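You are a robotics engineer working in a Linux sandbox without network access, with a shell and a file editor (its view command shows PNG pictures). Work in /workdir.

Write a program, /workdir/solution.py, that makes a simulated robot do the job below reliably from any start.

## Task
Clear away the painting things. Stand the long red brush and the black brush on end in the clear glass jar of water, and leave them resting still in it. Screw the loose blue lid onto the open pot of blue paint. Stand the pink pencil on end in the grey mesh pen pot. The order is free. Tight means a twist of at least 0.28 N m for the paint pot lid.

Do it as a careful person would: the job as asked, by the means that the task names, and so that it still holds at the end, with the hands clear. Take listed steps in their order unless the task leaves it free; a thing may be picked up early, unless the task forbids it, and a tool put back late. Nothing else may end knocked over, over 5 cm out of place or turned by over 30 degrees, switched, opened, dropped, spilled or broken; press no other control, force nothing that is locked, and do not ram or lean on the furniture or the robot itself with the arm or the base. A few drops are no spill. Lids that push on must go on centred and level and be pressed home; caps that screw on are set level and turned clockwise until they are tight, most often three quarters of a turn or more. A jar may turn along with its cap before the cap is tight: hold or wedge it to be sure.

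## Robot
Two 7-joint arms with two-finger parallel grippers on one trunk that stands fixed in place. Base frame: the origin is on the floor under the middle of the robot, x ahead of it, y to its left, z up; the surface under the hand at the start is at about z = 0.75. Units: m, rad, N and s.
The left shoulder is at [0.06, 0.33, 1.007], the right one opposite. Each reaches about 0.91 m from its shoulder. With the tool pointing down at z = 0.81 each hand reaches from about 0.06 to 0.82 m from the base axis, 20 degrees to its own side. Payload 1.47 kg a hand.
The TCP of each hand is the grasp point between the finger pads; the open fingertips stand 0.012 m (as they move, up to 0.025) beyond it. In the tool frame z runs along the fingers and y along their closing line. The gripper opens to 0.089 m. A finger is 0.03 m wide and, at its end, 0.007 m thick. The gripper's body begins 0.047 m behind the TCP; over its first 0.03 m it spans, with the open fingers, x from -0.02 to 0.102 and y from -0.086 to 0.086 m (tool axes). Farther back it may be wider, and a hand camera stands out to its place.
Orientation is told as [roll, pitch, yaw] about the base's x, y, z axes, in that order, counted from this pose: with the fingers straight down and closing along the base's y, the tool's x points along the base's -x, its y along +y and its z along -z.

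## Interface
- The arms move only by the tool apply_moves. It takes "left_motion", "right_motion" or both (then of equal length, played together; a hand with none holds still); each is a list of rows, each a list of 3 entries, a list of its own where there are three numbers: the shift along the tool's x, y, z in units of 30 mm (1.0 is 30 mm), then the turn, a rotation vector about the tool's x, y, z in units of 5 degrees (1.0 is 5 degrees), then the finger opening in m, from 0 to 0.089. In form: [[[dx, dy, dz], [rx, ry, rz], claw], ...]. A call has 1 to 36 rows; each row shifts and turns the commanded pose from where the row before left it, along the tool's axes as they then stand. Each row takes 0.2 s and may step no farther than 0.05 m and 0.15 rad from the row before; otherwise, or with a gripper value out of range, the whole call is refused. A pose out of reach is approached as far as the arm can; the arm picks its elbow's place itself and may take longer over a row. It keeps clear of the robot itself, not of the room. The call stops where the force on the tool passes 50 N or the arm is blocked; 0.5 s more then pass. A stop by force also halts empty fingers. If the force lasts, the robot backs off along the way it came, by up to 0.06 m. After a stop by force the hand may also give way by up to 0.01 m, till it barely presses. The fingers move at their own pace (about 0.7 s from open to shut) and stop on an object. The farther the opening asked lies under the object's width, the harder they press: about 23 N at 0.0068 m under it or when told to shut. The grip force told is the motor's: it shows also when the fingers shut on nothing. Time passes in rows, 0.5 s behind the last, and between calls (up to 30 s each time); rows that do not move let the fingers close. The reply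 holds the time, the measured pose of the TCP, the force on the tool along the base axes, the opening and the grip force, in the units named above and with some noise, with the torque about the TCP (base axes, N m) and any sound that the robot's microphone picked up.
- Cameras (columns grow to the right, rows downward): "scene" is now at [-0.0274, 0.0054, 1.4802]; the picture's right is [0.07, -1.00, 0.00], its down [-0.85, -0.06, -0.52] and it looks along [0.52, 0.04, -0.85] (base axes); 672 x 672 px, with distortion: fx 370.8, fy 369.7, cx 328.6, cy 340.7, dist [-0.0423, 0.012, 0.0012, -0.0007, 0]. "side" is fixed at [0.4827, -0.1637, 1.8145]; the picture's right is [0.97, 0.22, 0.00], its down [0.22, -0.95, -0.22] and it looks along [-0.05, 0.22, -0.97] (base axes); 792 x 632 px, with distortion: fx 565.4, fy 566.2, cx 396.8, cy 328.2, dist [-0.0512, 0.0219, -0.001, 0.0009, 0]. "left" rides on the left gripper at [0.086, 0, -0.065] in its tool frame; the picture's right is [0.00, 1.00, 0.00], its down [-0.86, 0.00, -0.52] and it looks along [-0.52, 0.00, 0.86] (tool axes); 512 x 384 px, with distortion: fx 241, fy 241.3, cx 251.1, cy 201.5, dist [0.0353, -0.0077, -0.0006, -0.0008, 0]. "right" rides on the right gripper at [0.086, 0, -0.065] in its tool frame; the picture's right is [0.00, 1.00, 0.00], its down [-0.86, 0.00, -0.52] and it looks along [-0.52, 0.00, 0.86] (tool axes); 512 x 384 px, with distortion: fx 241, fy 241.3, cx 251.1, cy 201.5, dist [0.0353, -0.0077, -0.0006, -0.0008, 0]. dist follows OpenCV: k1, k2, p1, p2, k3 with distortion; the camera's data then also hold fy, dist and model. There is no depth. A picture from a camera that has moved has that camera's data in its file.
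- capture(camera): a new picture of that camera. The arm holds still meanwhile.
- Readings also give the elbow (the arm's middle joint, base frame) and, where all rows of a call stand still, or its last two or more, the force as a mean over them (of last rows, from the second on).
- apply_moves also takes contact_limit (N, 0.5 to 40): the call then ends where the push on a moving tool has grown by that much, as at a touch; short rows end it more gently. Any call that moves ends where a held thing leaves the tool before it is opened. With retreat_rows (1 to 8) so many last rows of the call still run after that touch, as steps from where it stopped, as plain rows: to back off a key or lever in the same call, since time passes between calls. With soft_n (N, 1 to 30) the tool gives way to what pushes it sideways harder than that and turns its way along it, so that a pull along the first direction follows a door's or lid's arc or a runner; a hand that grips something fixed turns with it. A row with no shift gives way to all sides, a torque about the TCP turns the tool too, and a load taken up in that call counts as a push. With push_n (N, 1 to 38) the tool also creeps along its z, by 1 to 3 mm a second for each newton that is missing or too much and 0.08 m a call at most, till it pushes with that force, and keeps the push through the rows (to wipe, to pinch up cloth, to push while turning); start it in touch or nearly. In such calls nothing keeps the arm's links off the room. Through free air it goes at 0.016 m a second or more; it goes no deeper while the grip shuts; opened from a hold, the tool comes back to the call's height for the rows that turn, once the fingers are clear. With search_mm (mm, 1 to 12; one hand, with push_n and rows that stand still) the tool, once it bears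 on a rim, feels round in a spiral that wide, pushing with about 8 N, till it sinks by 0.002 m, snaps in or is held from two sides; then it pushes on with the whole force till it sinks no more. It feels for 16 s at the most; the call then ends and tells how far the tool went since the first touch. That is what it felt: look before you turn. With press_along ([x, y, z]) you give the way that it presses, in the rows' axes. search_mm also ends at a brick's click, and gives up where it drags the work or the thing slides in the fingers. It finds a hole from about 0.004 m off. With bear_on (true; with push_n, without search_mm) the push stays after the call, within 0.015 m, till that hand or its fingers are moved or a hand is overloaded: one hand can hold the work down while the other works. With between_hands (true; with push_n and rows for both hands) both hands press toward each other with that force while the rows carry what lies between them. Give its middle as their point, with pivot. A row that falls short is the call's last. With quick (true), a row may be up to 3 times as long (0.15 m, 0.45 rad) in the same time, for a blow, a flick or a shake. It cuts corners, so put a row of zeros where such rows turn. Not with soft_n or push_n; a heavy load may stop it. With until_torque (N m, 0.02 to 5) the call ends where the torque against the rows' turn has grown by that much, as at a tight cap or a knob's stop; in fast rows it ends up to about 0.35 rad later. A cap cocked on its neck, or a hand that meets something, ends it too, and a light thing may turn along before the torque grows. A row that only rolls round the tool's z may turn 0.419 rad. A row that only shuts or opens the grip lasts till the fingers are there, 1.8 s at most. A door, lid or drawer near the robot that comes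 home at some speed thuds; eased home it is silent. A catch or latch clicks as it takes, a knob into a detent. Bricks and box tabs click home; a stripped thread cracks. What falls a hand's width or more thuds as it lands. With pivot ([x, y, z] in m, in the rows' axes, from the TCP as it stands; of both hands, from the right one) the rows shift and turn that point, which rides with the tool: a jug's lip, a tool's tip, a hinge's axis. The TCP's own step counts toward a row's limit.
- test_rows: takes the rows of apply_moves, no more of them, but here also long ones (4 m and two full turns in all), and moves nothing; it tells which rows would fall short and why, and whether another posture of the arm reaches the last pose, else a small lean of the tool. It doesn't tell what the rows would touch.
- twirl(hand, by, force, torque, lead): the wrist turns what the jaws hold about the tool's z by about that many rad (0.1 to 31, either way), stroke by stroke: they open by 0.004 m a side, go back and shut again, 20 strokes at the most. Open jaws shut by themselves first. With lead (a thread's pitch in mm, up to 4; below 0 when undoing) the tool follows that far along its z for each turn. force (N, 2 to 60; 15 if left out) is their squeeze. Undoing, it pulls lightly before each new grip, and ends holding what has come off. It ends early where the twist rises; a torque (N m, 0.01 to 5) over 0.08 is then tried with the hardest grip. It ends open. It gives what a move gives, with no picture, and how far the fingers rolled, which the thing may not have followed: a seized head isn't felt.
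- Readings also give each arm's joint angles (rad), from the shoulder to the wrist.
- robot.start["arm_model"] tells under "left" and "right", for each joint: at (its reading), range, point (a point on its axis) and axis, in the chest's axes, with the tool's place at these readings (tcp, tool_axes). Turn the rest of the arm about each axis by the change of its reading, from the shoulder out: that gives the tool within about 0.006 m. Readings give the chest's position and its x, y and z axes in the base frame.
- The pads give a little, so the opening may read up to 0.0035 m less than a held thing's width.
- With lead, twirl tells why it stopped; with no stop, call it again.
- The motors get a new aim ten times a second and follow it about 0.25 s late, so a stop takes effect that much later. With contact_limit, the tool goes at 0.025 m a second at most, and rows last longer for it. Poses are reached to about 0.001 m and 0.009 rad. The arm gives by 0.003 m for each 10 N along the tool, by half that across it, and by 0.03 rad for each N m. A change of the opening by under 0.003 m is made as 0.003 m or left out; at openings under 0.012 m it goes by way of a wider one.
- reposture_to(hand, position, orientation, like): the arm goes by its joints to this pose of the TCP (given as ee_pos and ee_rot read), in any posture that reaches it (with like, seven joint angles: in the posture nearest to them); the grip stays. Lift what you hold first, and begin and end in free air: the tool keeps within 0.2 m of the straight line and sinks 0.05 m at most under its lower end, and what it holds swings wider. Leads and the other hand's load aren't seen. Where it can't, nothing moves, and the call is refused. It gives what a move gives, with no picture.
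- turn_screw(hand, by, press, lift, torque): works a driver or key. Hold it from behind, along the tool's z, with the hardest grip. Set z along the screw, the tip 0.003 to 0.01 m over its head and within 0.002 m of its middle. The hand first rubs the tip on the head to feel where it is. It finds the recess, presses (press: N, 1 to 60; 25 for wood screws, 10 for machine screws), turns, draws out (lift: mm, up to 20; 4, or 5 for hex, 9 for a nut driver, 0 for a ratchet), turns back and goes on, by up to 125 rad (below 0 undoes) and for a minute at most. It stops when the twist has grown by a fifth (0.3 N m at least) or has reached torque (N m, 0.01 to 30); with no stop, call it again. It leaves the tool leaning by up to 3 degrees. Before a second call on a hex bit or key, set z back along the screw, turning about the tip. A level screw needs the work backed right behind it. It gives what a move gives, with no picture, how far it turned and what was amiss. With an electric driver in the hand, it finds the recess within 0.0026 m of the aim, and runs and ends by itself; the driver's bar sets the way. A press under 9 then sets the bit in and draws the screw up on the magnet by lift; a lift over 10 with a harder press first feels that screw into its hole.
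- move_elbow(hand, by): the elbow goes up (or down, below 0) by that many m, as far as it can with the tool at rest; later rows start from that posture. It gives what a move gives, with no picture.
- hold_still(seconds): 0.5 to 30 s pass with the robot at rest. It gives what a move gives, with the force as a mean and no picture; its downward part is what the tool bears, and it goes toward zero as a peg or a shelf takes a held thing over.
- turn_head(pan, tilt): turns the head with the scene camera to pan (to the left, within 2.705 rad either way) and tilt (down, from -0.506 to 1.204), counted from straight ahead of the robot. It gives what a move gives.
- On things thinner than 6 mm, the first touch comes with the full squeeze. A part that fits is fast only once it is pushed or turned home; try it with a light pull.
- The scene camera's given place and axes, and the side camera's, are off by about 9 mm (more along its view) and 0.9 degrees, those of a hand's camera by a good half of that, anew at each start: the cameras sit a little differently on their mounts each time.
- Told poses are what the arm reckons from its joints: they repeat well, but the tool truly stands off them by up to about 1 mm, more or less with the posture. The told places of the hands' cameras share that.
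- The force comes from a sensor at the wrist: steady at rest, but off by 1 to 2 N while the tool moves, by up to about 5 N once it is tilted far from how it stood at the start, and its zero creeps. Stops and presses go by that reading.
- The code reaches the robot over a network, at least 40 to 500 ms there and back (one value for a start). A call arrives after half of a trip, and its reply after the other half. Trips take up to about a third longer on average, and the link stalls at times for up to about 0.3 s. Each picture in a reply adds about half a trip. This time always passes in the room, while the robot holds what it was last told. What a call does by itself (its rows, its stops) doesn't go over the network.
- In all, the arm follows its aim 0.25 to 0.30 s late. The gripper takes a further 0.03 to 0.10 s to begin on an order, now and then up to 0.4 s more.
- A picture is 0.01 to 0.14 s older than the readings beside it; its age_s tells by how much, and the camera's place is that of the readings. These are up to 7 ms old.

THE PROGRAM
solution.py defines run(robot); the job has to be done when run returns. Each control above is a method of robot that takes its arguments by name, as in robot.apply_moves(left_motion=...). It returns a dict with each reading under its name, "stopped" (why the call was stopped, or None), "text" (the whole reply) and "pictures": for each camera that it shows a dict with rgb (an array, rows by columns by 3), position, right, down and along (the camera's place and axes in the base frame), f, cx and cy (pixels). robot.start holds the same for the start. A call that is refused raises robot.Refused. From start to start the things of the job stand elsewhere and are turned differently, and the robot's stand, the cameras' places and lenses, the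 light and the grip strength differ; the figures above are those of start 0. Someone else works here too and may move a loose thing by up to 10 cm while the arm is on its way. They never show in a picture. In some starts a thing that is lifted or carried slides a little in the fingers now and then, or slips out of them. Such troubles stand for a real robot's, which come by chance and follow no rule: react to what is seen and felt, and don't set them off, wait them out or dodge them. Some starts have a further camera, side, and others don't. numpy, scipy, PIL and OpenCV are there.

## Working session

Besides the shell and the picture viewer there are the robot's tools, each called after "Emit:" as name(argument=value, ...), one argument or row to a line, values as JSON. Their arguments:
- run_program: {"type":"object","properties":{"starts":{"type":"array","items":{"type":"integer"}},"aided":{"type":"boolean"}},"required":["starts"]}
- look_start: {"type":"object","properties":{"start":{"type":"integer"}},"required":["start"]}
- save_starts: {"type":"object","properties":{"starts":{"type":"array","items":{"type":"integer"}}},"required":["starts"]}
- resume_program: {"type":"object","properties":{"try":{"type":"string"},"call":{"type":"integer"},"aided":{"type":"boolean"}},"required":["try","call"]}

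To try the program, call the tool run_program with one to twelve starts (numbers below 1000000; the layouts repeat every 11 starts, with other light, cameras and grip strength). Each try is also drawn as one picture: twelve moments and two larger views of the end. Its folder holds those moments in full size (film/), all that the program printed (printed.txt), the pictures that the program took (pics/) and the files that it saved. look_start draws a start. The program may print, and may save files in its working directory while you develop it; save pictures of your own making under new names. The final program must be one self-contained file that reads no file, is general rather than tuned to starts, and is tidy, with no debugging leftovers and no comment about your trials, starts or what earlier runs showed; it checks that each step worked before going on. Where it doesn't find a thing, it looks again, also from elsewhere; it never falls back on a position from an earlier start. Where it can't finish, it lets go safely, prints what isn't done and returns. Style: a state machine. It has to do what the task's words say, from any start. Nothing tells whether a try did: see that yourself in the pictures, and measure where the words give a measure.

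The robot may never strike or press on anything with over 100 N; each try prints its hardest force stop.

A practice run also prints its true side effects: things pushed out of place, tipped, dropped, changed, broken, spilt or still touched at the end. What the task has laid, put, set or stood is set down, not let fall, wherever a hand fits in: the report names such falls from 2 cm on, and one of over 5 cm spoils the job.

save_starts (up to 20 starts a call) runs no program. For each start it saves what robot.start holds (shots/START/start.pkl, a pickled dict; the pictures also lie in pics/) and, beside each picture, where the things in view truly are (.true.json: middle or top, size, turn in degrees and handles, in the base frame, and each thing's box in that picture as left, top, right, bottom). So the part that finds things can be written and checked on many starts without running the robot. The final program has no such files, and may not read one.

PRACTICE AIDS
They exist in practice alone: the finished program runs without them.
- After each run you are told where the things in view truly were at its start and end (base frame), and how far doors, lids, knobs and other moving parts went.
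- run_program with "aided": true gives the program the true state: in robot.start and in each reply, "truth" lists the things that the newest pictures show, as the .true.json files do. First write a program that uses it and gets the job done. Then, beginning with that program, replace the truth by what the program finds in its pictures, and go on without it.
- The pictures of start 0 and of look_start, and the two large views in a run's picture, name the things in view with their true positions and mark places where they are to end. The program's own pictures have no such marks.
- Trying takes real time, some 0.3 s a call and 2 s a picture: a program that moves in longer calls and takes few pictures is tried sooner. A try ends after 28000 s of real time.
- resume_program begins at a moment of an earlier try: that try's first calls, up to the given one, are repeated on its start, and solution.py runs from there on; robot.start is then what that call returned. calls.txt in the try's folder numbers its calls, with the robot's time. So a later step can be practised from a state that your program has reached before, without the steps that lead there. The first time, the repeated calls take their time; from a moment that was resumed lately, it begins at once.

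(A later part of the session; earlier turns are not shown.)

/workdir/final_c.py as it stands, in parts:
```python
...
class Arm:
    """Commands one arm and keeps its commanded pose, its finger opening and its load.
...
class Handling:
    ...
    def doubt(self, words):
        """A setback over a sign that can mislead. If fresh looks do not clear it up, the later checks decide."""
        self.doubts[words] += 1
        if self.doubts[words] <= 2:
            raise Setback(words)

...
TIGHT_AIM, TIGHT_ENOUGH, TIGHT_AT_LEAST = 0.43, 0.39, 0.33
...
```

```bash
cd /workdir
sed -n 1,620p solution.py
```

```text
"""Clears away the painting things.

The lid is screwed onto the paint pot, the pencil is stood in the pen pot and both brushes are stood, bristles down,
in the jar. Everything is found with the hands' cameras. ClearAway, at the end of the file, is the state machine:
each step is checked by sight or by touch, and after a setback it looks the table over afresh and goes on from there.
"""
import enum
import functools
import itertools
import math
from collections import Counter, namedtuple

import cv2
import numpy as np
from scipy.optimize import least_squares
from scipy.spatial import cKDTree
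from scipy.spatial.transform import Rotation
from scipy.special import erf

# ---------------------------------------------------------------------------- geometry

HANDS = ("left", "right")
OTHER = {"left": "right", "right": "left"}
UP = np.array([0.0, 0.0, 1.0])
TOOL_DOWN = np.diag([-1.0, 1.0, -1.0])
TABLE = 0.75
WIDE_OPEN = 0.089
rad = math.radians


def unit(v):
    v = np.asarray(v, float)
    return v / np.maximum(np.linalg.norm(v, axis=-1, keepdims=True), 1e-12)


def heading(angle):
    return np.array([math.cos(angle), math.sin(angle), 0.0])


def around(step, first=0):
    """Angles all the way round, from degrees."""
    return np.radians(np.arange(first, first + 360, step))


def ring(centre, radius, count):
    angles = around(360 / count)
    return centre + radius * np.column_stack([np.cos(angles), np.sin(angles), np.zeros(count)])


def rotation(vector):
    return Rotation.from_rotvec(vector).as_matrix()


def rotation_vector(matrix):
    return Rotation.from_matrix(matrix).as_rotvec()


def tool_axes(z, x):
    """The orientation with the fingers along z and the camera towards x."""
    z = unit(z)
    x = unit(x - np.dot(x, z) * z)
    return np.column_stack([x, np.cross(z, x), z])


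def at_height(xy, height):
    return np.array([xy[0], xy[1], TABLE + height])


def segment_distance(points, a, b):
    along = np.clip(np.sum((points - a) * (b - a), axis=-1) / (np.sum((b - a) ** 2, axis=-1) + 1e-12), 0.0, 1.0)
    return np.linalg.norm(points - a - along[..., None] * (b - a), axis=-1)


class Pose(namedtuple("Pose", "p R")):
    """A place and the axes there, as the columns of R."""

    def world(self, local):
        return self.p + np.asarray(local) @ self.R.T

    def local(self, world):
        return (np.asarray(world) - self.p) @ self.R

    def shifted(self, by):
        return Pose(self.p + by, self.R)

    def turned(self, vector, about):
        turn = rotation(vector)
        return Pose(about + turn @ (self.p - about), turn @ self.R)

    def backed(self, by):
        return self.shifted(-by * self.R[:, 2])

    def leaned(self, angle):
        """With the wrist leaned towards the robot, for a longer reach."""
        return self.turned((0.0, -angle, 0.0), self.p)

    def gap(self, goal):
        return np.linalg.norm(goal.p - self.p), np.linalg.norm(rotation_vector(self.R.T @ goal.R))


def subdivide(poses, step, turn):
    """The poses with others put in between, no farther apart than step and turn."""
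    path = [poses[0]]
    for a, b in zip(poses, poses[1:]):
        shift, turning = b.p - a.p, rotation_vector(a.R.T @ b.R)
        count = max(1, math.ceil(np.linalg.norm(shift) / step), math.ceil(np.linalg.norm(turning) / turn))
        shares = np.arange(1, count + 1)[:, None] / count
        path += map(Pose, a.p + shares * shift, a.R @ rotation(shares * turning))
    return path


# --------------------------------------------------------------------- the robot's shape

FINGER_HALF_WIDTH = 0.016
LINK_BALLS, CAMERA_BALLS = 10, 6
CAMERA_PLACE = np.array([0.086, 0.0, -0.065])
CAMERA_AXES = np.column_stack([[0, 1, 0], unit([-0.857, 0, -0.515]), unit([-0.515, 0, 0.857])])


def fingertip(opening):
    """How far the fingertips stand beyond the TCP; the fingers swing on links."""
    return math.sqrt(0.055 ** 2 - (opening / 2 - 0.009) ** 2) - 0.0304


def balls(xs, ys, zs, radius):
    return [(x, y, z, radius) for x in xs for y in ys for z in zs]


def ball_chain(a, b, radius, count):
    return [(*point, radius) for point in np.linspace(a, b, count)]


@functools.lru_cache(maxsize=None)
def hand_balls(opening):
    """The hand as balls (x, y, z, radius) in the tool frame."""
    tip, half = fingertip(opening), opening / 2
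    across = np.linspace(-0.0125, 0.0125, 4)
    shape = []
    for side in (-1, 1):
        knuckle = (0.0, side * (0.047 + 0.35 * opening), -0.038 - 0.34 * opening)
        shape += balls(across, [side * (half + 0.0035)], [tip - 0.0035, tip - 0.009], 0.0035)
        shape += balls([-0.0095, 0, 0.0095], [side * (half + 0.0065)],
                       tip - np.array([0.017, 0.026, 0.035]), 0.0065)
        shape += balls([-0.006, 0.006], [side * (half + 0.008)], [tip - 0.047, tip - 0.06], 0.009)
        shape += ball_chain((0, side * (half + 0.012), tip - 0.046), knuckle, 0.008, 5)
        shape += ball_chain(knuckle, (0, side * 0.04, -0.085), 0.009, 4)
        shape += balls([-0.011, 0.011], side * np.array([0.009, 0.026, 0.043]), [-0.056], 0.01)
    for z, radius, reach in ((-0.07, 0.023, 0.029), (-0.09, 0.028, 0.023), (-0.115, 0.033, 0.016)):
        shape += balls([0], [-reach, 0, reach], [z], radius)
    shape += balls([0], [0], np.linspace(-0.145, -0.27, 6), 0.042)
    shape += [(0, 0.045, -0.165, 0.014)]
    shape += balls([-0.05], [-0.01, 0.01], [-0.087, -0.1, -0.113], 0.009)
    shape += ball_chain((0.035, 0, -0.12), (0.08, 0, -0.088), 0.008, 5)
    shape += [(0.093, 0, -0.077, 0.021)]
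    return np.array(shape)


def place_balls(shape, p, R):
    """Balls of the tool frame in the base frame, for one pose or for many."""
    centres = np.asarray(p)[..., None, :] + shape[:, :3] @ np.swapaxes(R, -1, -2)
    radii = np.broadcast_to(shape[:, 3:], centres.shape[:-1] + (1,))
    return np.concatenate([centres, radii], axis=-1)


def lowest(balls):
    return (balls[..., 2] - balls[..., 3]).min()


class Kinematics:
    """One arm's joints. All methods work on many postures (rows of seven angles) at once."""

    def __init__(self, model, chest):
        self.zero = np.array(model["at"])
        self.low, self.high = np.array(model["range"]).T
        self.points = chest.world(model["point"])
        self.axes = unit(np.array(model["axis"]) @ chest.R.T)
        self.tool = Pose(chest.world(model["tcp"]), chest.R @ np.array(model["tool_axes"]).T)
        self.shoulder = self.points[0]

    def forward(self, postures):
        """Each joint's point and axis, and the tool's place and axes."""
        count = len(postures)
        turn, shift = np.tile(np.eye(3), (count, 1, 1)), np.zeros((count, 3))
        points, axes = np.empty((count, 7, 3)), np.empty((count, 7, 3))
        for j, (point, axis) in enumerate(zip(self.points, self.axes)):
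            points[:, j], axes[:, j] = turn @ point + shift, turn @ axis
            angle = (postures[:, j] - self.zero[j])[:, None, None]
            cross = np.cross(np.eye(3), axis)
            turn = turn @ (np.eye(3) + np.sin(angle) * cross + (1 - np.cos(angle)) * (cross @ cross))
            shift = points[:, j] - turn @ point
        return points, axes, turn @ self.tool.p + shift, turn @ self.tool.R

    def solve(self, p, R, postures, rounds):
        """Postures near the given ones that reach the poses, and which of them do."""
        for _ in range(rounds + 1):
            solved = postures
            points, axes, tcp, tool = self.forward(postures)
            error = np.hstack([p - tcp, 0.3 * rotation_vector(R @ np.swapaxes(tool, 1, 2))])
            slopes = np.concatenate([np.cross(axes, tcp[:, None] - points), 0.3 * axes], axis=2)
            normal = np.swapaxes(slopes, 1, 2) @ slopes + 2e-4 * np.eye(6)
            step = (slopes @ np.linalg.solve(normal, error[..., None]))[..., 0]
            step /= np.maximum(1.0, np.abs(step).max(axis=1, keepdims=True) / 0.6)
            postures = np.clip(postures + step, self.low, self.high)
        return solved, np.linalg.norm(error, axis=1) < 0.002

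    def limit_margin(self, postures):
        return np.minimum(postures - self.low, self.high - postures).min(axis=-1)

    @staticmethod
    def link_balls(points, axes):
        """The upper arm, the forearm and the wrist as balls."""
        shoulder, elbow, wrist = points[:, 1], points[:, 3], points[:, 5]
        forearm = wrist + axes[:, 4] * np.sum((elbow - wrist) * axes[:, 4], axis=1, keepdims=True)
        parts = [(shoulder + (elbow - shoulder) * s, 0.085) for s in (0.35, 0.7, 1.0)]
        parts += [(forearm + (wrist - forearm) * s, 0.068) for s in np.linspace(0, 0.8, 5)]
        parts += [(wrist + axes[:, 5] * s, 0.052) for s in (-0.035, 0.035)]
        return np.stack([np.column_stack([c, np.full(len(c), r)]) for c, r in parts], axis=1)


# ------------------------------------------------------------------------------- motion


class Setback(Exception):
    """A step did not go as planned; the state machine looks again and goes on from there."""


Load = namedtuple("Load", "name place balls")


class Arm:
    """Commands one arm and keeps its commanded pose, its finger opening and its load.

    Its sag is how much lower the tool truly stands than the robot tells."""

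    def __init__(self, body, name):
        start = body.readings
        self.body, self.robot, self.name = body, body.robot, name
        chest = Pose(np.array(start["chest position"]), np.array(start["chest axes"]).T)
        self.kinematics = Kinematics(start["arm_model"][name], chest)
        self.side = np.sign(self.kinematics.shoulder[1])
        self.sag = 0.0
        self.aim = self.pose
        self.claw = WIDE_OPEN
        self.load = None

    def read(self, key):
        return np.array(self.body.readings[f"{self.name}_{key}"])

    @property
    def pose(self):
        turn = Rotation.from_euler("xyz", self.read("ee_rot")).as_matrix()
        return Pose(self.read("ee_pos") - self.sag * UP, turn @ TOOL_DOWN)

    @property
    def posture(self):
        return self.read("joint angles")

    @property
    def opening(self):
        return float(self.read("opening"))

    def shape(self, opening=None):
        """The hand and what it holds, as balls in the tool frame."""
        hand = hand_balls(round(self.opening if opening is None else opening, 3))
        return hand if self.load is None else np.vstack([hand, self.load.balls])

    def holds(self):
        """Whether something stands between the fingers and keeps them from closing."""
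        return self.opening > self.claw + 0.003

    def balls(self):
        """The whole arm as it stands, as balls in the base frame."""
        points, axes, _, _ = self.kinematics.forward(self.posture[None])
        return np.vstack([Kinematics.link_balls(points, axes)[0], place_balls(self.shape(), *self.pose)])

    def wrench_about(self, point):
        """The force on the tool and its torque about the point, as two rows."""
        force = self.read("contact_force")
        return np.array([force, self.read("ft_torque") + np.cross(self.pose.p - point, force)])

    def weight(self):
        """The downward force on the tool, at rest."""
        self.body.rest(3.0)
        return -self.read("contact_force")[2]

    def _rows(self, path):
        return [[(a.local(b.p) / 0.03).tolist(), (rotation_vector(a.R.T @ b.R) / rad(5)).tolist(), self.claw]
                for a, b in zip(path, path[1:])]

    def _play(self, rows, **options):
        return self.body.note(self.robot.apply_moves(**{f"{self.name}_motion": rows}, **options))

    def reaches(self, *poses):
        rows = self._rows(subdivide([self.aim, *poses], 0.1, 0.4))
        return "fall short" not in self.robot.test_rows(**{f"{self.name}_motion": rows})["text"]

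    def move(self, *poses, step=0.035, turn=0.13, **options):
        """Goes through the poses in straight lines. Returns why it stopped early, or None."""
        path = subdivide([self.aim, *poses], step, turn)
        for first in range(0, len(path) - 1, 36):
            part = path[first:first + 37]
            stopped = self._play(self._rows(part), **options)["stopped"]
            distance, angle = self.pose.gap(part[-1])
            on_course = distance < 0.004 and angle < 0.05
            self.aim = part[-1] if on_course and not stopped and "push_n" not in options else self.pose
            if stopped:
                return stopped
            if not on_course and "push_n" not in options:
                return "fell short"
        return None

    def go(self, *poses, **options):
        """Like move, for a way that has to be free."""
        stopped = self.move(*poses, **options)
        if stopped == "fell short" and self.pose.gap(poses[-1])[0] < 0.015:
            stopped = self.move(poses[-1], **options)
        if stopped:
            raise Setback(f"the {self.name} arm was stopped: {stopped}")

    def settle(self, pose):
        """Goes to the pose and takes out what the arm is left short of it."""
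        self.go(pose)
        for _ in range(3):
            error = pose.p - self.pose.p
            if np.linalg.norm(error[:2]) < 0.0002:
                break
            self.go(self.aim.shifted(error))

    def feel(self, *poses, step=0.002, force=2.0):
        """Goes slowly through the poses. Returns whether it touched something on the way."""
        return self.move(*poses, step=step, contact_limit=force) not in (None, "fell short")

    def touch_down(self, depth, force=1.5):
        """Goes down till the tool bears on something with that force, by the depth at most.

        Returns where the push acts, as a level shift from the TCP, or None if nothing is met."""
        start = self.aim
        self.go(*[start] * 3)
        unloaded = self.wrench_about(self.pose.p)
        self.feel(start.shifted(-depth * UP), step=0.0012)
        for z in np.arange(self.aim.p[2] - 0.0006, start.p[2] - depth, -0.0006):
            self.go(*[Pose(np.append(start.p[:2], z), start.R)] * 3)
            push, torque = self.wrench_about(self.pose.p) - unloaded
            if push[2] > force:
                return np.cross(UP, torque) / push[2]
        return None

    def set_fingers(self, opening):
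        self.claw = float(np.clip(opening, 0.0, WIDE_OPEN))
        self._play([[[0, 0, 0], [0, 0, 0], self.claw]] * 2)
        if self.pose.gap(self.aim)[0] > 0.003:
            self.aim = self.pose
        return self.opening

    def release(self, opening):
        self.load = None
        self.set_fingers(opening)

    def swing(self, posture, pose=None, halvings=2):
        """Goes by its joints to the posture, in parts if need be. Returns False if the robot refuses."""
        if pose is None:
            _, _, p, R = self.kinematics.forward(posture[None])
            pose = Pose(p[0], R[0])
        angles = Rotation.from_matrix(pose.R @ TOOL_DOWN).as_euler("xyz")
        try:
            reply = self.robot.reposture_to(hand=self.name, position=(pose.p + self.sag * UP).tolist(),
                                            orientation=angles.tolist(), like=posture.tolist())
        except self.robot.Refused:
            return (halvings > 0 and self.swing((self.posture + posture) / 2, None, halvings - 1)
                    and self.swing(posture, pose, halvings - 1))
        self.body.note(reply)
        distance, angle = self.pose.gap(pose)
        self.aim = pose if distance < 0.003 and angle < 0.03 else self.pose
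        if reply["stopped"]:
            raise Setback(f"the {self.name} arm was stopped: {reply['stopped']}")
        return True


class Body:
    """The robot: its two arms and its newest readings."""

    def __init__(self, robot):
        self.robot, self.readings = robot, robot.start
        self.arms = {name: Arm(self, name) for name in HANDS}

    def note(self, reply):
        self.readings = reply
        return reply

    def other(self, arm):
        return self.arms[OTHER[arm.name]]

    def rest(self, seconds=0.5):
        self.note(self.robot.hold_still(seconds=seconds))


# ------------------------------------------------------------------------ what is where

Round = namedtuple("Round", "radius height bore floor")
ROUNDS = {
    "jar": Round(0.033, 0.088, 0.029, 0.004),
    "pen pot": Round(0.040, 0.098, 0.037, 0.004),
    "open pot": Round(0.026, 0.050, 0.0, 0.0),
    "closed pot": Round(0.026, 0.056, 0.0, 0.0),
    "lid": Round(0.024, 0.012, 0.0, 0.0),
}
Slender = namedtuple("Slender", "length radius grips vessel either_end")
STICKS = {
    "pencil": Slender(0.150, 0.0035, (0.132, 0.126), "pen pot", True),
    "black brush": Slender(0.180, 0.0036, (0.116, 0.124, 0.110), "jar", False),
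    "red brush": Slender(0.225, 0.0046, (0.126, 0.138, 0.116), "jar", False),
}
CLUTTER_HEIGHT = 0.035
NEAR_EDGE = 0.46


class Stick(namedtuple("Stick", "foot top")):
    """A brush or pencil by its two ends. The foot of a brush is the tip of its bristles."""

    @property
    def direction(self):
        return unit(self.top - self.foot)

    @property
    def middle(self):
        return (self.foot + self.top) / 2

    def point(self, from_foot):
        return self.foot + np.multiply.outer(from_foot, self.direction)

    @property
    def stands(self):
        return self.direction[2] > 0.6

    def reversed(self):
        return Stick(self.top, self.foot)

    def balls(self, radius):
        return np.array(ball_chain(self.foot, self.top, radius, 30))


def cylinder_distance(points, xy, radius, top):
    outward = np.hypot(points[..., 0] - xy[0], points[..., 1] - xy[1]) - radius
    upward = points[..., 2] - top
    return np.hypot(np.maximum(outward, 0), np.maximum(upward, 0)) + np.minimum(np.maximum(outward, upward), 0)


class Scene:
    """The things of the job as last seen, and everything else that the arms must keep off."""

    def __init__(self):
        self.rounds = {}
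        self.sticks = {}
        self.clutter = None

    def move_round(self, name, xy):
        """Notes a round thing's new place. What stands in it has gone along."""
        shift = np.append(xy - self.rounds[name], 0.0)
        self.rounds[name] = xy
        for inside, stick in self.sticks.items():
            if stick.stands and STICKS[inside].vessel == name:
                self.sticks[inside] = Stick(stick.foot + shift, stick.top + shift)

    def balls(self, ignore=()):
        """The round things, roughly, as balls."""
        chains = [ball_chain(at_height(xy, 0.01), at_height(xy, ROUNDS[name].height - 0.01), ROUNDS[name].radius, 4)
                  for name, xy in self.rounds.items() if name not in ignore]
        return np.reshape(chains, (-1, 4)) + (0, 0, 0, 0.004)

    def clearance(self, balls, ignore=()):
        """The least gap between the balls (last two axes) and whatever is not ignored."""
        points = balls[..., :3]
        gaps = [cylinder_distance(points, (-0.03, 0.0), 0.08, 1.6)]
        if "table" not in ignore:
            gaps.append(points[..., 2] - TABLE)
        gaps += [cylinder_distance(points, xy, ROUNDS[name].radius, TABLE + ROUNDS[name].height)
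                 for name, xy in self.rounds.items() if name not in ignore]
        gaps += [segment_distance(points, *stick) - STICKS[name].radius
                 for name, stick in self.sticks.items() if name not in ignore]
        return (np.min(gaps, axis=0) - balls[..., 3]).min(axis=-1)

    def clutter_gap(self, balls):
        """Like clearance, to whatever on the table is not bare wood and no thing of the job."""
        above = np.maximum(balls[..., 2] - TABLE - CLUTTER_HEIGHT, 0)
        return (np.hypot(self.clutter.distance(balls), above) - balls[..., 3]).min(axis=-1)

    def tightness(self, shape, poses, least, wanted, ignore=()):
        """The cost of moving the balls through the poses: infinite with a gap under the least."""
        path = subdivide(poses, 0.015, 0.12)
        balls = place_balls(shape, np.array([a.p for a in path]), np.array([a.R for a in path]))
        gap = self.clearance(balls, ignore).min()
        if gap < least:
            return math.inf
        return squeeze(gap, wanted) + 0.5 * squeeze(max(self.clutter_gap(balls).min(), 0.0), 0.012)


def squeeze(gap, wanted):
    """The cost of passing nearer to something than wanted."""
    return 3.0 * np.maximum(0.0, 1.0 - gap / wanted) ** 2


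def gap_between(balls, others):
    """The least gap between the balls (last two axes) and one set of others."""
    gaps = np.full(balls.shape[:-1], np.inf)
    for radius in np.unique(others[:, 3]):
        near, _ = cKDTree(others[others[:, 3] == radius, :3]).query(balls[..., :3], distance_upper_bound=0.3)
        gaps = np.minimum(gaps, near - radius)
    return (gaps - balls[..., 3]).min(axis=-1)


# ----------------------------------------------------------------------------- planning

Route = namedtuple("Route", "cost poses detail")
Plan = namedtuple("Plan", "cost arm route postures")
USUAL_POSTURE = np.array([0.4, 0.2, -0.2, 1.9, 0.0, 1.0, 0.0])
POSTURE_SPREAD = np.array([0.7, 0.5, 0.7, 0.4, 1.1, 0.6, 1.8])
ENOUGH_PLANS = 4


class Planner:
    """Chooses among routes (tool poses joined by straight lines) and travels to their start."""

    def __init__(self, body, scene):
        self.body, self.scene = body, scene
        self.random = np.random.default_rng(0)
        self.variety = 0.0

    def plans(self, arm, routes, most=48, tries=14, keep_off=None):
        """The routes that the arm can follow, its links clear of the balls to keep off, the best first.

        With some variety, a step that has failed is not done in just the same way again."""
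        routes = sorted((route._replace(cost=route.cost + self.variety * self.random.random())
                         for route in routes if route.cost < math.inf), key=lambda route: route.cost)
        found = []
        for first in range(0, len(routes), most):
            found += self._follow(arm, routes[first:first + most], tries, keep_off)
            if len(found) >= ENOUGH_PLANS:
                break
        return sorted(found, key=lambda plan: plan.cost)

    def _follow(self, arm, routes, tries, keep_off):
        kinematics = arm.kinematics
        count = len(routes) * tries
        postures = USUAL_POSTURE + self.random.normal(size=(count, 7)) * POSTURE_SPREAD
        postures[::tries] = arm.posture
        postures = np.clip(postures, kinematics.low + 0.1, kinematics.high - 0.1)
        alive, strain, passed = np.ones(count, bool), np.zeros(count), []
        for k in range(len(routes[0].poses)):
            p = np.repeat([route.poses[k].p for route in routes], tries, axis=0)
            R = np.repeat([route.poses[k].R for route in routes], tries, axis=0)
            before = postures
            postures, reached = kinematics.solve(p, R, postures, 8 if k else 25)
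            points, axes, _, _ = kinematics.forward(postures)
            links = kinematics.link_balls(points, axes)
            room = self.scene.clearance(links)
            if keep_off is not None:
                room = np.minimum(room, gap_between(links, keep_off) - 0.03)
            margin = kinematics.limit_margin(postures)
            alive &= reached & (margin > 0.12) & (room > 0.012) & (postures[:, 3] > 0.52)
            alive &= (postures[:, 3] < 2.85) & (points[:, 3, 2] > TABLE + 0.25)
            if k:
                alive &= np.abs(postures - before).max(axis=1) < 1.2
            strain = np.maximum(strain, 2.0 * np.maximum(0, 0.5 - margin) + 15 * np.maximum(0, 0.06 - room)
                                + 3.0 * (1.32 - points[:, 3, 2]) + 0.12 * np.abs(postures[:, 2])
                                + 1.5 * np.maximum(0, 0.12 - arm.side * points[:, 3, 1])
                                + 0.8 * np.maximum(0, np.abs(postures[:, 3] - 1.8) - 0.6)
                                + 0.6 * np.maximum(0, np.abs(postures[:, 4]) - 1.5))
            passed.append(postures)
        passed = np.stack(passed, axis=1)
        cost = strain + 0.03 * np.abs(passed[:, 0] - arm.posture).sum(axis=1)
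        cost = np.where(alive, cost, np.inf).reshape(len(routes), tries)
        return [Plan(route.cost + cost[i].min(), arm, route, passed[i * tries + cost[i].argmin()])
                for i, route in enumerate(routes) if np.isfinite(cost[i].min())]

    def arm_balls(self, arm, postures, opening=None):
        points, axes, p, R = arm.kinematics.forward(postures)
        return np.concatenate([Kinematics.link_balls(points, axes), place_balls(arm.shape(opening), p, R)], axis=1)

    def room(self, arm, postures, bounds=0.8):
        """How far the whole arm keeps from the scene, the other arm, its own base and the bounds of the workplace."""
        balls = self.arm_balls(arm, postures)
        room = np.minimum(self.scene.clearance(balls), gap_between(balls, self.body.other(arm).balls()))
        far_end = balls[:, 7:]
        for each in self.body.arms.values():
            base = cylinder_distance(far_end, each.kinematics.shoulder, 0.075, each.kinematics.shoulder[2] + 0.07)
            room = np.minimum(room, (base - far_end[..., 3]).min(axis=1))
        reach = (np.hypot(balls[..., 0] - 0.2, 0.8 * balls[..., 1]) + balls[..., 3]).max(axis=1)
        return np.minimum(room, bounds - reach)

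    def _leg_is_free(self, arm, a, b):
        postures = np.linspace(a, b, 3 + int(np.abs(b - a).max() / 0.05))
        room = self.room(arm, postures)
        steps = np.arange(len(room))
        wanted = np.minimum(0.04, np.minimum(room[0] + 0.004 * steps, room[-1] + 0.004 * steps[::-1]) - 0.006)
        return bool(np.all(room >= wanted))

    def _raised(self, arm, posture, by):
        _, _, p, R = arm.kinematics.forward(posture[None])
        raised, reached = arm.kinematics.solve(p + by * UP, R, posture[None], 12)
        return [raised[0]] if reached[0] else []

    def _ways(self, arm, goal):
        start = arm.posture
        yield [goal]
        for by in (0.05, 0.1, 0.15):
            out, into = self._raised(arm, start, by), self._raised(arm, goal, by)
            yield from (out + [goal], into + [goal], out + into + [goal])
        kinematics = arm.kinematics
        for spread in np.linspace(0.15, 0.7, 40):
            via = (start + goal) / 2 + self.random.normal(size=7) * spread
            via[1] -= 0.3
            via = np.clip(via, kinematics.low + 0.15, kinematics.high - 0.15)
            if self.room(arm, via[None])[0] > 0.05:
                yield from ([via, goal], out + [via] + into + [goal])

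    @staticmethod
    def _strays(arm, postures):
        """Whether the hand swings high, or out past the table's edge, on its way through the postures."""
        path = np.vstack([np.linspace(a, b, 15) for a, b in zip(postures, postures[1:])])
        x, y, z = arm.kinematics.forward(path)[2].T
```

Emit:
run_program(
  starts=[89,90,91,92,93,94,95,96,97,98,99],
)

```text
start 89: the program ran to its end; ended at 401 s after 259 calls; force stops 0; side effects: none; picture: runs/035_start89/film.png
truly, at the start (base frame, m): art brush middle [0.589, 0.292, 0.755], turned -98.0 degrees; rinsing jar middle [0.496, -0.029, 0.794], turned -99.0 degrees; paste brush middle [0.503, -0.431, 0.754], turned -5.0 degrees; paint pot middle [0.642, 0.085, 0.775], turned 151.0 degrees; coloured pencil middle [0.697, -0.035, 0.753], turned -33.0 degrees; pen pot middle [0.566, -0.221, 0.799], turned -149.0 degrees; paint pot lid middle [0.5, 0.15, 0.756], turned -90.0 degrees
truly, at the end (base frame, m): art brush middle [0.512, -0.053, 0.852], turned 132.0 degrees; rinsing jar middle [0.496, -0.029, 0.794], turned -99.0 degrees; paste brush middle [0.495, -0.011, 0.831], turned -77.0 degrees; paint pot middle [0.647, 0.079, 0.775], turned 117.0 degrees; coloured pencil middle [0.565, -0.213, 0.815], turned -96.0 degrees; pen pot middle [0.566, -0.221, 0.799], turned -149.0 degrees
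truly, parts that move: black binder clip upper wire turns from 0 (shut) to 160 (open) degrees: -0 at the start, -0 to -0 on the way, -0 at the end; black binder clip jaw turns from 0 (shut) to 38 (open) degrees: -0 at the start, -0 to -0 on the way, -0 at the end; black binder clip lower wire turns from 0 (shut) to 160 (open) degrees: -0 at the start, -0 to -0 on the way, -0 at the end; hot glue rod slides from 0 (shut) to 45 (open) mm: 0 at the start, 0 to 0 on the way, 0 at the end; glue gun switch slides from 0 (shut) to 8 (open) mm: 0 at the start, 0 to 0 on the way, 0 at the end; glue gun trigger slides from 0 (shut) to 10 (open) mm: -0 at the start, -0 to -0 on the way, -0 at the end
the lid is tight at a twist of 0.50 N m
done: screw the lid tight onto the paint pot
done: stand the pencil in the pen pot
done: stand the black brush in the jar
done: stand the red brush in the jar

start 90: the program ran to its end; ended at 437 s after 253 calls; force stops 0; side effects: none; picture: runs/035_start90/film.png
truly, at the start (base frame, m): art brush middle [0.624, 0.241, 0.755], turned 137.0 degrees; rinsing jar middle [0.669, -0.089, 0.794], turned 104.0 degrees; paste brush middle [0.63, -0.512, 0.754], turned -43.0 degrees; paint pot middle [0.555, -0.061, 0.775], turned 73.0 degrees; coloured pencil middle [0.746, -0.196, 0.753], turned -27.0 degrees; pen pot middle [0.604, -0.33, 0.799], turned -2.0 degrees; paint pot lid middle [0.55, 0.1, 0.756], turned -90.0 degrees
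truly, at the end (base frame, m): art brush middle [0.667, -0.06, 0.852], turned -99.0 degrees; rinsing jar middle [0.669, -0.089, 0.794], turned 104.0 degrees; paste brush middle [0.679, -0.073, 0.831], turned -107.0 degrees; paint pot middle [0.556, -0.064, 0.775], turned 63.0 degrees; coloured pencil middle [0.61, -0.324, 0.815], turned -120.0 degrees; pen pot middle [0.604, -0.33, 0.799], turned -2.0 degrees
truly, parts that move: black binder clip jaw turns from 0 (shut) to 38 (open) degrees: -0 at the start, -0 to -0 on the way, -0 at the end; black binder clip upper wire turns from 0 (shut) to 160 (open) degrees: -0 at the start, -0 to -0 on the way, -0 at the end; black binder clip lower wire turns from 0 (shut) to 160 (open) degrees: -0 at the start, -0 to -0 on the way, -0 at the end; hot glue rod slides from 0 (shut) to 45 (open) mm: 0 at the start, 0 to 0 on the way, 0 at the end; glue gun switch slides from 0 (shut) to 8 (open) mm: 0 at the start, 0 to 0 on the way, 0 at the end; glue gun trigger slides from 0 (shut) to 10 (open) mm: -0 at the start, -0 to -0 on the way, -0 at the end
the lid is tight at a twist of 0.44 N m
done: screw the lid tight onto the paint pot
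done: stand the pencil in the pen pot
done: stand the black brush in the jar
done: stand the red brush in the jar

start 91: the program ran to its end; ended at 406 s after 266 calls; force stops 0; side effects: none; picture: runs/035_start91/film.png
truly, at the start (base frame, m): art brush middle [0.564, 0.3, 0.755], turned 51.0 degrees; rinsing jar middle [0.695, -0.025, 0.794], turned -170.0 degrees; paste brush middle [0.542, -0.378, 0.754], turned 133.0 degrees; paint pot middle [0.435, -0.009, 0.775], turned 68.0 degrees; coloured pencil middle [0.688, -0.178, 0.753], turned -143.0 degrees; pen pot middle [0.417, -0.242, 0.799], turned 93.0 degrees; paint pot lid middle [0.5, 0.15, 0.756], turned -90.0 degrees
truly, at the end (base frame, m): art brush middle [0.71, 0.0, 0.851], turned -126.0 degrees; rinsing jar middle [0.695, -0.025, 0.794], turned -170.0 degrees; paste brush middle [0.711, -0.014, 0.831], turned -130.0 degrees; paint pot middle [0.436, -0.008, 0.775], turned 66.0 degrees; coloured pencil middle [0.416, -0.252, 0.817], turned -89.0 degrees; pen pot middle [0.417, -0.242, 0.799], turned 93.0 degrees
truly, parts that move: black binder clip upper wire turns from 0 (shut) to 160 (open) degrees: -0 at the start, -0 to -0 on the way, -0 at the end; black binder clip jaw turns from 0 (shut) to 38 (open) degrees: -0 at the start, -0 to -0 on the way, -0 at the end; black binder clip lower wire turns from 0 (shut) to 160 (open) degrees: -0 at the start, -0 to -0 on the way, -0 at the end; hot glue rod slides from 0 (shut) to 45 (open) mm: 0 at the start, 0 to 0 on the way, 0 at the end; glue gun switch slides from 0 (shut) to 8 (open) mm: 0 at the start, 0 to 0 on the way, 0 at the end; glue gun trigger slides from 0 (shut) to 10 (open) mm: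 -0 at the start, -0 to -0 on the way, -0 at the end
the lid is tight at a twist of 0.44 N m
TAKE_STICK: the fingers did not close on the black brush
done: screw the lid tight onto the paint pot
done: stand the pencil in the pen pot
done: stand the black brush in the jar
done: stand the red brush in the jar

start 92: the program ran to its end; ended at 512 s after 270 calls; force stops 0; side effects: none; picture: runs/035_start92/film.png
truly, at the start (base frame, m): art brush middle [0.595, 0.184, 0.755], turned -14.0 degrees; rinsing jar middle [0.506, -0.05, 0.794], turned -168.0 degrees; paste brush middle [0.641, -0.309, 0.754], turned 35.0 degrees; paint pot middle [0.68, 0.031, 0.775], turned 68.0 degrees; coloured pencil middle [0.724, -0.159, 0.753], turned 3.0 degrees; pen pot middle [0.499, -0.211, 0.799], turned -76.0 degrees; paint pot lid middle [0.55, 0.1, 0.756], turned -90.0 degrees
truly, at the end (base frame, m): art brush middle [0.531, -0.065, 0.851], turned 159.0 degrees; rinsing jar middle [0.506, -0.05, 0.794], turned -168.0 degrees; paste brush middle [0.525, -0.046, 0.832], turned 171.0 degrees; paint pot middle [0.682, 0.03, 0.775], turned 56.0 degrees; coloured pencil middle [0.503, -0.203, 0.815], turned -102.0 degrees; pen pot middle [0.499, -0.211, 0.799], turned -76.0 degrees
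truly, parts that move: black binder clip jaw turns from 0 (shut) to 38 (open) degrees: -0 at the start, -0 to -0 on the way, -0 at the end; black binder clip upper wire turns from 0 (shut) to 160 (open) degrees: -0 at the start, -0 to -0 on the way, -0 at the end; black binder clip lower wire turns from 0 (shut) to 160 (open) degrees: -0 at the start, -0 to -0 on the way, -0 at the end; hot glue rod slides from 0 (shut) to 45 (open) mm: 0 at the start, 0 to 0 on the way, 0 at the end; glue gun switch slides from 0 (shut) to 8 (open) mm: 0 at the start, 0 to 0 on the way, 0 at the end
the lid is tight at a twist of 0.44 N m
TAKE_STICK: the fingers did not close on the red brush
done: screw the lid tight onto the paint pot
done: stand the pencil in the pen pot
done: stand the black brush in the jar
done: stand the red brush in the jar

start 93: the program ran to its end; ended at 395 s after 256 calls; force stops 0; side effects: none; picture: runs/035_start93/film.png
truly, at the start (base frame, m): art brush middle [0.538, 0.423, 0.755], turned 93.0 degrees; rinsing jar middle [0.601, 0.029, 0.794], turned 52.0 degrees; paste brush middle [0.446, -0.266, 0.754], turned -133.0 degrees; paint pot middle [0.462, 0.041, 0.775], turned 94.0 degrees; coloured pencil middle [0.693, -0.139, 0.753], turned 5.0 degrees; pen pot middle [0.441, -0.092, 0.799], turned -64.0 degrees; paint pot lid middle [0.5, 0.2, 0.756], turned -90.0 degrees; paper swim ring middle [0.685, -0.215, 0.75], its own corners [[0.674, -0.204, 0.75], [0.674, -0.226, 0.75], [0.696, -0.226, 0.75], [0.696, -0.204, 0.75]], 100% lying open; paper swim ring middle [0.68, -0.285, 0.75], its own corners [[0.669, -0.274, 0.75], [0.669, -0.296, 0.75], [0.691, -0.296, 0.75], [0.691, -0.274, 0.75]], 100% lying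 open
truly, at the end (base frame, m): art brush middle [0.614, 0.003, 0.851], turned 124.0 degrees; rinsing jar middle [0.601, 0.029, 0.794], turned 52.0 degrees; paste brush middle [0.603, 0.048, 0.832], turned -77.0 degrees; paint pot middle [0.466, 0.042, 0.775], turned 84.0 degrees; coloured pencil middle [0.439, -0.084, 0.815], turned -81.0 degrees; pen pot middle [0.441, -0.092, 0.799], turned -64.0 degrees
truly, parts that move: black binder clip upper wire turns from 0 (shut) to 160 (open) degrees: -0 at the start, -0 to -0 on the way, -0 at the end; black binder clip jaw turns from 0 (shut) to 38 (open) degrees: -0 at the start, -0 to -0 on the way, -0 at the end; black binder clip lower wire turns from 0 (shut) to 160 (open) degrees: -0 at the start, -0 to -0 on the way, -0 at the end
the lid is tight at a twist of 0.40 N m
done: screw the lid tight onto the paint pot
done: stand the pencil in the pen pot
done: stand the black brush in the jar
done: stand the red brush in the jar

start 94: the program ran to its end; ended at 873 s after 447 calls; force stops 0; side effects: none; picture: runs/035_start94/film.png
truly, at the start (base frame, m): art brush middle [0.656, 0.194, 0.755], turned -4.0 degrees; rinsing jar middle [0.533, -0.192, 0.794], turned 69.0 degrees; paste brush middle [0.517, -0.507, 0.754], turned -15.0 degrees; paint pot middle [0.529, -0.029, 0.775], turned 31.0 degrees; coloured pencil middle [0.752, -0.223, 0.753], turned 66.0 degrees; pen pot middle [0.607, -0.412, 0.799], turned 81.0 degrees; paint pot lid middle [0.55, 0.1, 0.756], turned -90.0 degrees
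truly, at the end (base frame, m): art brush middle [0.53, -0.221, 0.851], turned 81.0 degrees; rinsing jar middle [0.533, -0.192, 0.794], turned 69.0 degrees; paste brush middle [0.523, -0.209, 0.831], turned 79.0 degrees; paint pot middle [0.534, -0.031, 0.775], turned 17.0 degrees; coloured pencil middle [0.614, -0.406, 0.815], turned -122.0 degrees; pen pot middle [0.607, -0.412, 0.799], turned 81.0 degrees
truly, parts that move: black binder clip jaw turns from 0 (shut) to 38 (open) degrees: -0 at the start, -0 to -0 on the way, -0 at the end; black binder clip upper wire turns from 0 (shut) to 160 (open) degrees: -0 at the start, -0 to -0 on the way, -0 at the end; black binder clip lower wire turns from 0 (shut) to 160 (open) degrees: -0 at the start, -0 to -0 on the way, -0 at the end; hot glue rod slides from 0 (shut) to 45 (open) mm: 0 at the start, 0 to 0 on the way, 0 at the end; glue gun trigger slides from 0 (shut) to 10 (open) mm: -0 at the start, -0 to -0 on the way, -0 at the end
the lid is tight at a twist of 0.49 N m
TAKE_STICK: the fingers did not close on the black brush
SHIFT_STICK: the fingers did not close on the black brush
SHIFT_STICK: the fingers did not close on the black brush
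SHIFT_STICK: the fingers did not close on the black brush
done: screw the lid tight onto the paint pot
done: stand the pencil in the pen pot
done: stand the black brush in the jar
done: stand the red brush in the jar

start 95: the program ran to its end; ended at 448 s after 252 calls; force stops 0; side effects: none; picture: runs/035_start95/film.png
truly, at the start (base frame, m): art brush middle [0.589, 0.325, 0.755], turned 140.0 degrees; rinsing jar middle [0.541, 0.112, 0.794], turned -32.0 degrees; paste brush middle [0.349, -0.348, 0.754], turned 99.0 degrees; paint pot middle [0.375, 0.041, 0.775], turned -140.0 degrees; coloured pencil middle [0.6, -0.134, 0.753], turned -138.0 degrees; pen pot middle [0.421, -0.175, 0.799], turned 29.0 degrees; paint pot lid middle [0.45, 0.15, 0.756], turned -90.0 degrees
truly, at the end (base frame, m): art brush middle [0.57, 0.107, 0.851], turned 162.0 degrees; rinsing jar middle [0.541, 0.112, 0.794], turned -32.0 degrees; paste brush middle [0.557, 0.102, 0.831], turned 157.0 degrees; paint pot middle [0.378, 0.04, 0.775], turned -148.0 degrees; coloured pencil middle [0.42, -0.186, 0.817], turned -82.0 degrees; pen pot middle [0.421, -0.175, 0.799], turned 29.0 degrees
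truly, parts that move: black binder clip upper wire turns from 0 (shut) to 160 (open) degrees: -0 at the start, -0 to -0 on the way, -0 at the end; black binder clip jaw turns from 0 (shut) to 38 (open) degrees: -0 at the start, -0 to -0 on the way, -0 at the end; black binder clip lower wire turns from 0 (shut) to 160 (open) degrees: -0 at the start, -0 to -0 on the way, -0 at the end
the lid is tight at a twist of 0.39 N m
done: screw the lid tight onto the paint pot
done: stand the pencil in the pen pot
done: stand the black brush in the jar
done: stand the red brush in the jar

start 96: the program ran to its end; ended at 394 s after 254 calls; force stops 0; side effects: none; picture: runs/035_start96/film.png
truly, at the start (base frame, m): art brush middle [0.516, 0.374, 0.755], turned -162.0 degrees; rinsing jar middle [0.548, 0.021, 0.794], turned -39.0 degrees; paste brush middle [0.371, -0.052, 0.754], turned 53.0 degrees; paint pot middle [0.392, 0.093, 0.775], turned 125.0 degrees; coloured pencil middle [0.605, -0.087, 0.753], turned 2.0 degrees; pen pot middle [0.457, -0.271, 0.799], turned 2.0 degrees; paint pot lid middle [0.45, 0.2, 0.756], turned -90.0 degrees; paper swim ring middle [0.635, -0.215, 0.75], its own corners [[0.624, -0.204, 0.75], [0.624, -0.226, 0.75], [0.646, -0.226, 0.75], [0.646, -0.204, 0.75]], 100% lying open
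truly, at the end (base frame, m): art brush middle [0.54, -0.007, 0.851], turned 82.0 degrees; rinsing jar middle [0.548, 0.021, 0.794], turned -39.0 degrees; paste brush middle [0.55, 0.002, 0.831], turned 82.0 degrees; paint pot middle [0.394, 0.092, 0.775], turned 116.0 degrees; coloured pencil middle [0.462, -0.264, 0.815], turned -100.0 degrees; pen pot middle [0.457, -0.271, 0.799], turned 2.0 degrees
truly, parts that move: black binder clip upper wire turns from 0 (shut) to 160 (open) degrees: -0 at the start, -0 to -0 on the way, -0 at the end; black binder clip jaw turns from 0 (shut) to 38 (open) degrees: -0 at the start, -0 to -0 on the way, -0 at the end; black binder clip lower wire turns from 0 (shut) to 160 (open) degrees: -0 at the start, -0 to -0 on the way, -0 at the end; hot glue rod slides from 0 (shut) to 45 (open) mm: 0 at the start, 0 to 0 on the way, 0 at the end; glue gun switch slides from 0 (shut) to 8 (open) mm: 0 at the start, 0 to 0 on the way, 0 at the end
the lid is tight at a twist of 0.47 N m
done: screw the lid tight onto the paint pot
done: stand the pencil in the pen pot
done: stand the black brush in the jar
done: stand the red brush in the jar

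start 97: the program ran to its end; ended at 437 s after 290 calls; force stops 0; side effects: none; picture: runs/035_start97/film.png
truly, at the start (base frame, m): art brush middle [0.544, 0.334, 0.755], turned 170.0 degrees; rinsing jar middle [0.631, 0.051, 0.794], turned 173.0 degrees; paste brush middle [0.531, -0.249, 0.754], turned 71.0 degrees; paint pot middle [0.483, 0.069, 0.775], turned 36.0 degrees; coloured pencil middle [0.673, -0.076, 0.753], turned 60.0 degrees; pen pot middle [0.376, -0.125, 0.799], turned 66.0 degrees; paint pot lid middle [0.45, 0.2, 0.756], turned -90.0 degrees
truly, at the end (base frame, m): art brush middle [0.659, 0.054, 0.851], turned -167.0 degrees; rinsing jar middle [0.631, 0.051, 0.794], turned 173.0 degrees; paste brush middle [0.639, 0.069, 0.832], turned -90.0 degrees; paint pot middle [0.487, 0.066, 0.775], turned 7.0 degrees; coloured pencil middle [0.383, -0.131, 0.815], turned 119.0 degrees; pen pot middle [0.376, -0.125, 0.799], turned 66.0 degrees
truly, parts that move: black binder clip upper wire turns from 0 (shut) to 160 (open) degrees: -0 at the start, -0 to -0 on the way, -0 at the end; black binder clip jaw turns from 0 (shut) to 38 (open) degrees: -0 at the start, -0 to -0 on the way, -0 at the end; black binder clip lower wire turns from 0 (shut) to 160 (open) degrees: -0 at the start, -0 to -0 on the way, -0 at the end; hot glue rod slides from 0 (shut) to 45 (open) mm: 0 at the start, 0 to 0 on the way, 0 at the end; glue gun switch slides from 0 (shut) to 8 (open) mm: 0 at the start, 0 to 0 on the way, 0 at the end; glue gun trigger slides from 0 (shut) to 10 (open) mm: -0 at the start, -0 to -0 on the way, -0 at the end
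the lid is tight at a twist of 0.46 N m
STAND_STICK: found no way to the jar
done: screw the lid tight onto the paint pot
done: stand the pencil in the pen pot
done: stand the black brush in the jar
done: stand the red brush in the jar

start 98: the program ran to its end; ended at 402 s after 250 calls; force stops 0; side effects: none; picture: runs/035_start98/film.png
truly, at the start (base frame, m): art brush middle [0.444, 0.431, 0.755], turned -44.0 degrees; rinsing jar middle [0.501, 0.025, 0.794], turned 127.0 degrees; paste brush middle [0.644, -0.319, 0.754], turned -178.0 degrees; paint pot middle [0.639, 0.13, 0.775], turned 135.0 degrees; coloured pencil middle [0.656, -0.124, 0.753], turned 136.0 degrees; pen pot middle [0.486, -0.323, 0.799], turned -103.0 degrees; paint pot lid middle [0.5, 0.2, 0.756], turned -90.0 degrees
truly, at the end (base frame, m): art brush middle [0.513, -0.001, 0.852], turned 124.0 degrees; rinsing jar middle [0.501, 0.025, 0.794], turned 127.0 degrees; paste brush middle [0.499, 0.043, 0.831], turned -76.0 degrees; paint pot middle [0.639, 0.127, 0.775], turned 123.0 degrees; coloured pencil middle [0.491, -0.302, 0.823], turned 78.0 degrees; pen pot middle [0.486, -0.323, 0.799], turned -103.0 degrees
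truly, parts that move: black binder clip upper wire turns from 0 (shut) to 160 (open) degrees: -0 at the start, -0 to -0 on the way, -0 at the end; black binder clip jaw turns from 0 (shut) to 38 (open) degrees: -0 at the start, -0 to -0 on the way, -0 at the end; black binder clip lower wire turns from 0 (shut) to 160 (open) degrees: -0 at the start, -0 to -0 on the way, -0 at the end; hot glue rod slides from 0 (shut) to 45 (open) mm: 0 at the start, 0 to 0 on the way, 0 at the end; glue gun trigger slides from 0 (shut) to 10 (open) mm: -0 at the start, -0 to -0 on the way, -0 at the end
the lid is tight at a twist of 0.50 N m
done: screw the lid tight onto the paint pot
done: stand the pencil in the pen pot
done: stand the black brush in the jar
done: stand the red brush in the jar

start 99: the program ran to its end; ended at 457 s after 287 calls; force stops 0; side effects: none; picture: runs/035_start99/film.png
truly, at the start (base frame, m): art brush middle [0.508, 0.383, 0.755], turned 42.0 degrees; rinsing jar middle [0.44, 0.105, 0.794], turned 127.0 degrees; paste brush middle [0.569, -0.177, 0.754], turned 178.0 degrees; paint pot middle [0.689, 0.089, 0.775], turned 27.0 degrees; coloured pencil middle [0.718, -0.114, 0.753], turned -123.0 degrees; pen pot middle [0.574, -0.26, 0.799], turned -142.0 degrees; paint pot lid middle [0.5, 0.2, 0.756], turned -90.0 degrees; paper swim ring middle [0.685, -0.215, 0.75], its own corners [[0.674, -0.204, 0.75], [0.674, -0.226, 0.75], [0.696, -0.226, 0.75], [0.696, -0.204, 0.75]], 100% lying open; paper swim ring middle [0.68, -0.285, 0.75], its own corners [[0.669, -0.274, 0.75], [0.669, -0.296, 0.75], [0.691, -0.296, 0.75], [0.691, -0.275, 0.75]], 100% lying open
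truly, at the end (base frame, m): art brush middle [0.462, 0.086, 0.851], turned 145.0 degrees; rinsing jar middle [0.44, 0.105, 0.794], turned 127.0 degrees; paste brush middle [0.43, 0.12, 0.831], turned -43.0 degrees; paint pot middle [0.689, 0.088, 0.775], turned 12.0 degrees; coloured pencil middle [0.582, -0.254, 0.817], turned 40.0 degrees; pen pot middle [0.574, -0.26, 0.799], turned -142.0 degrees
truly, parts that move: black binder clip upper wire turns from 0 (shut) to 160 (open) degrees: -0 at the start, -0 to -0 on the way, -0 at the end; black binder clip jaw turns from 0 (shut) to 38 (open) degrees: -0 at the start, -0 to -0 on the way, -0 at the end; black binder clip lower wire turns from 0 (shut) to 160 (open) degrees: -0 at the start, -0 to -0 on the way, -0 at the end; hot glue rod slides from 0 (shut) to 45 (open) mm: 0 at the start, 0 to 0 on the way, 0 at the end; glue gun switch slides from 0 (shut) to 8 (open) mm: 0 at the start, 0 to 0 on the way, 0 at the end; glue gun trigger slides from 0 (shut) to 10 (open) mm: -0 at the start, -0 to -0 on the way, -0 at the end
the lid is tight at a twist of 0.43 N m
done: screw the lid tight onto the paint pot
done: stand the pencil in the pen pot
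done: stand the black brush in the jar
done: stand the red brush in the jar
```

```bash
cd /workdir && python3 v/ends.py 035; ls runs/035_start94 runs/035_start94/pics | head -120; cat runs/035_start94/printed.txt
```

```text
runs/035_start94:
calls.txt
film
film.png
pics
printed.txt
solution.py

runs/035_start94/pics:
000_left.json
000_left.png
000_right.json
000_right.png
000_scene.json
000_scene.png
000_side.json
000_side.png
004_left.json
004_left.png
008_left.json
008_left.png
011_left.json
011_left.png
013_left.json
013_left.png
016_left.json
016_left.png
018_left.json
018_left.png
022_right.json
022_right.png
027_right.json
027_right.png
029_right.json
029_right.png
032_right.json
032_right.png
034_right.json
034_right.png
037_right.json
037_right.png
041_left.json
041_left.png
043_left.json
043_left.png
047_right.json
047_right.png
049_right.json
049_right.png
054_right.json
054_right.png
069_left.json
069_left.png
081_left.json
081_left.png
082_left.json
082_left.png
091_left.json
091_left.png
103_left.json
103_left.png
110_left.json
110_left.png
120_right.json
120_right.png
126_right.json
126_right.png
175_right.json
175_right.png
179_right.json
179_right.png
187_right.json
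187_right.png
196_left.json
196_left.png
202_left.json
202_left.png
208_left.json
208_left.png
209_right.json
209_right.png
212_left.json
212_left.png
213_right.json
213_right.png
219_right.json
219_right.png
235_left.json
235_left.png
237_left.json
237_left.png
240_right.json
240_right.png
243_right.json
243_right.png
245_right.json
245_right.png
249_left.json
249_left.png
251_left.json
251_left.png
253_left.json
253_left.png
256_right.json
256_right.png
258_right.json
258_right.png
261_right.json
261_right.png
265_right.json
265_right.png
280_left.json
280_left.png
282_left.json
282_left.png
285_right.json
285_right.png
287_right.json
287_right.png
290_right.json
the lid is tight at a twist of 0.49 N m
TAKE_STICK: the fingers did not close on the black brush
SHIFT_STICK: the fingers did not close on the black brush
SHIFT_STICK: the fingers did not close on the black brush
SHIFT_STICK: the fingers did not close on the black brush
done: screw the lid tight onto the paint pot
done: stand the pencil in the pen pot
done: stand the black brush in the jar
done: stand the red brush in the jar
```

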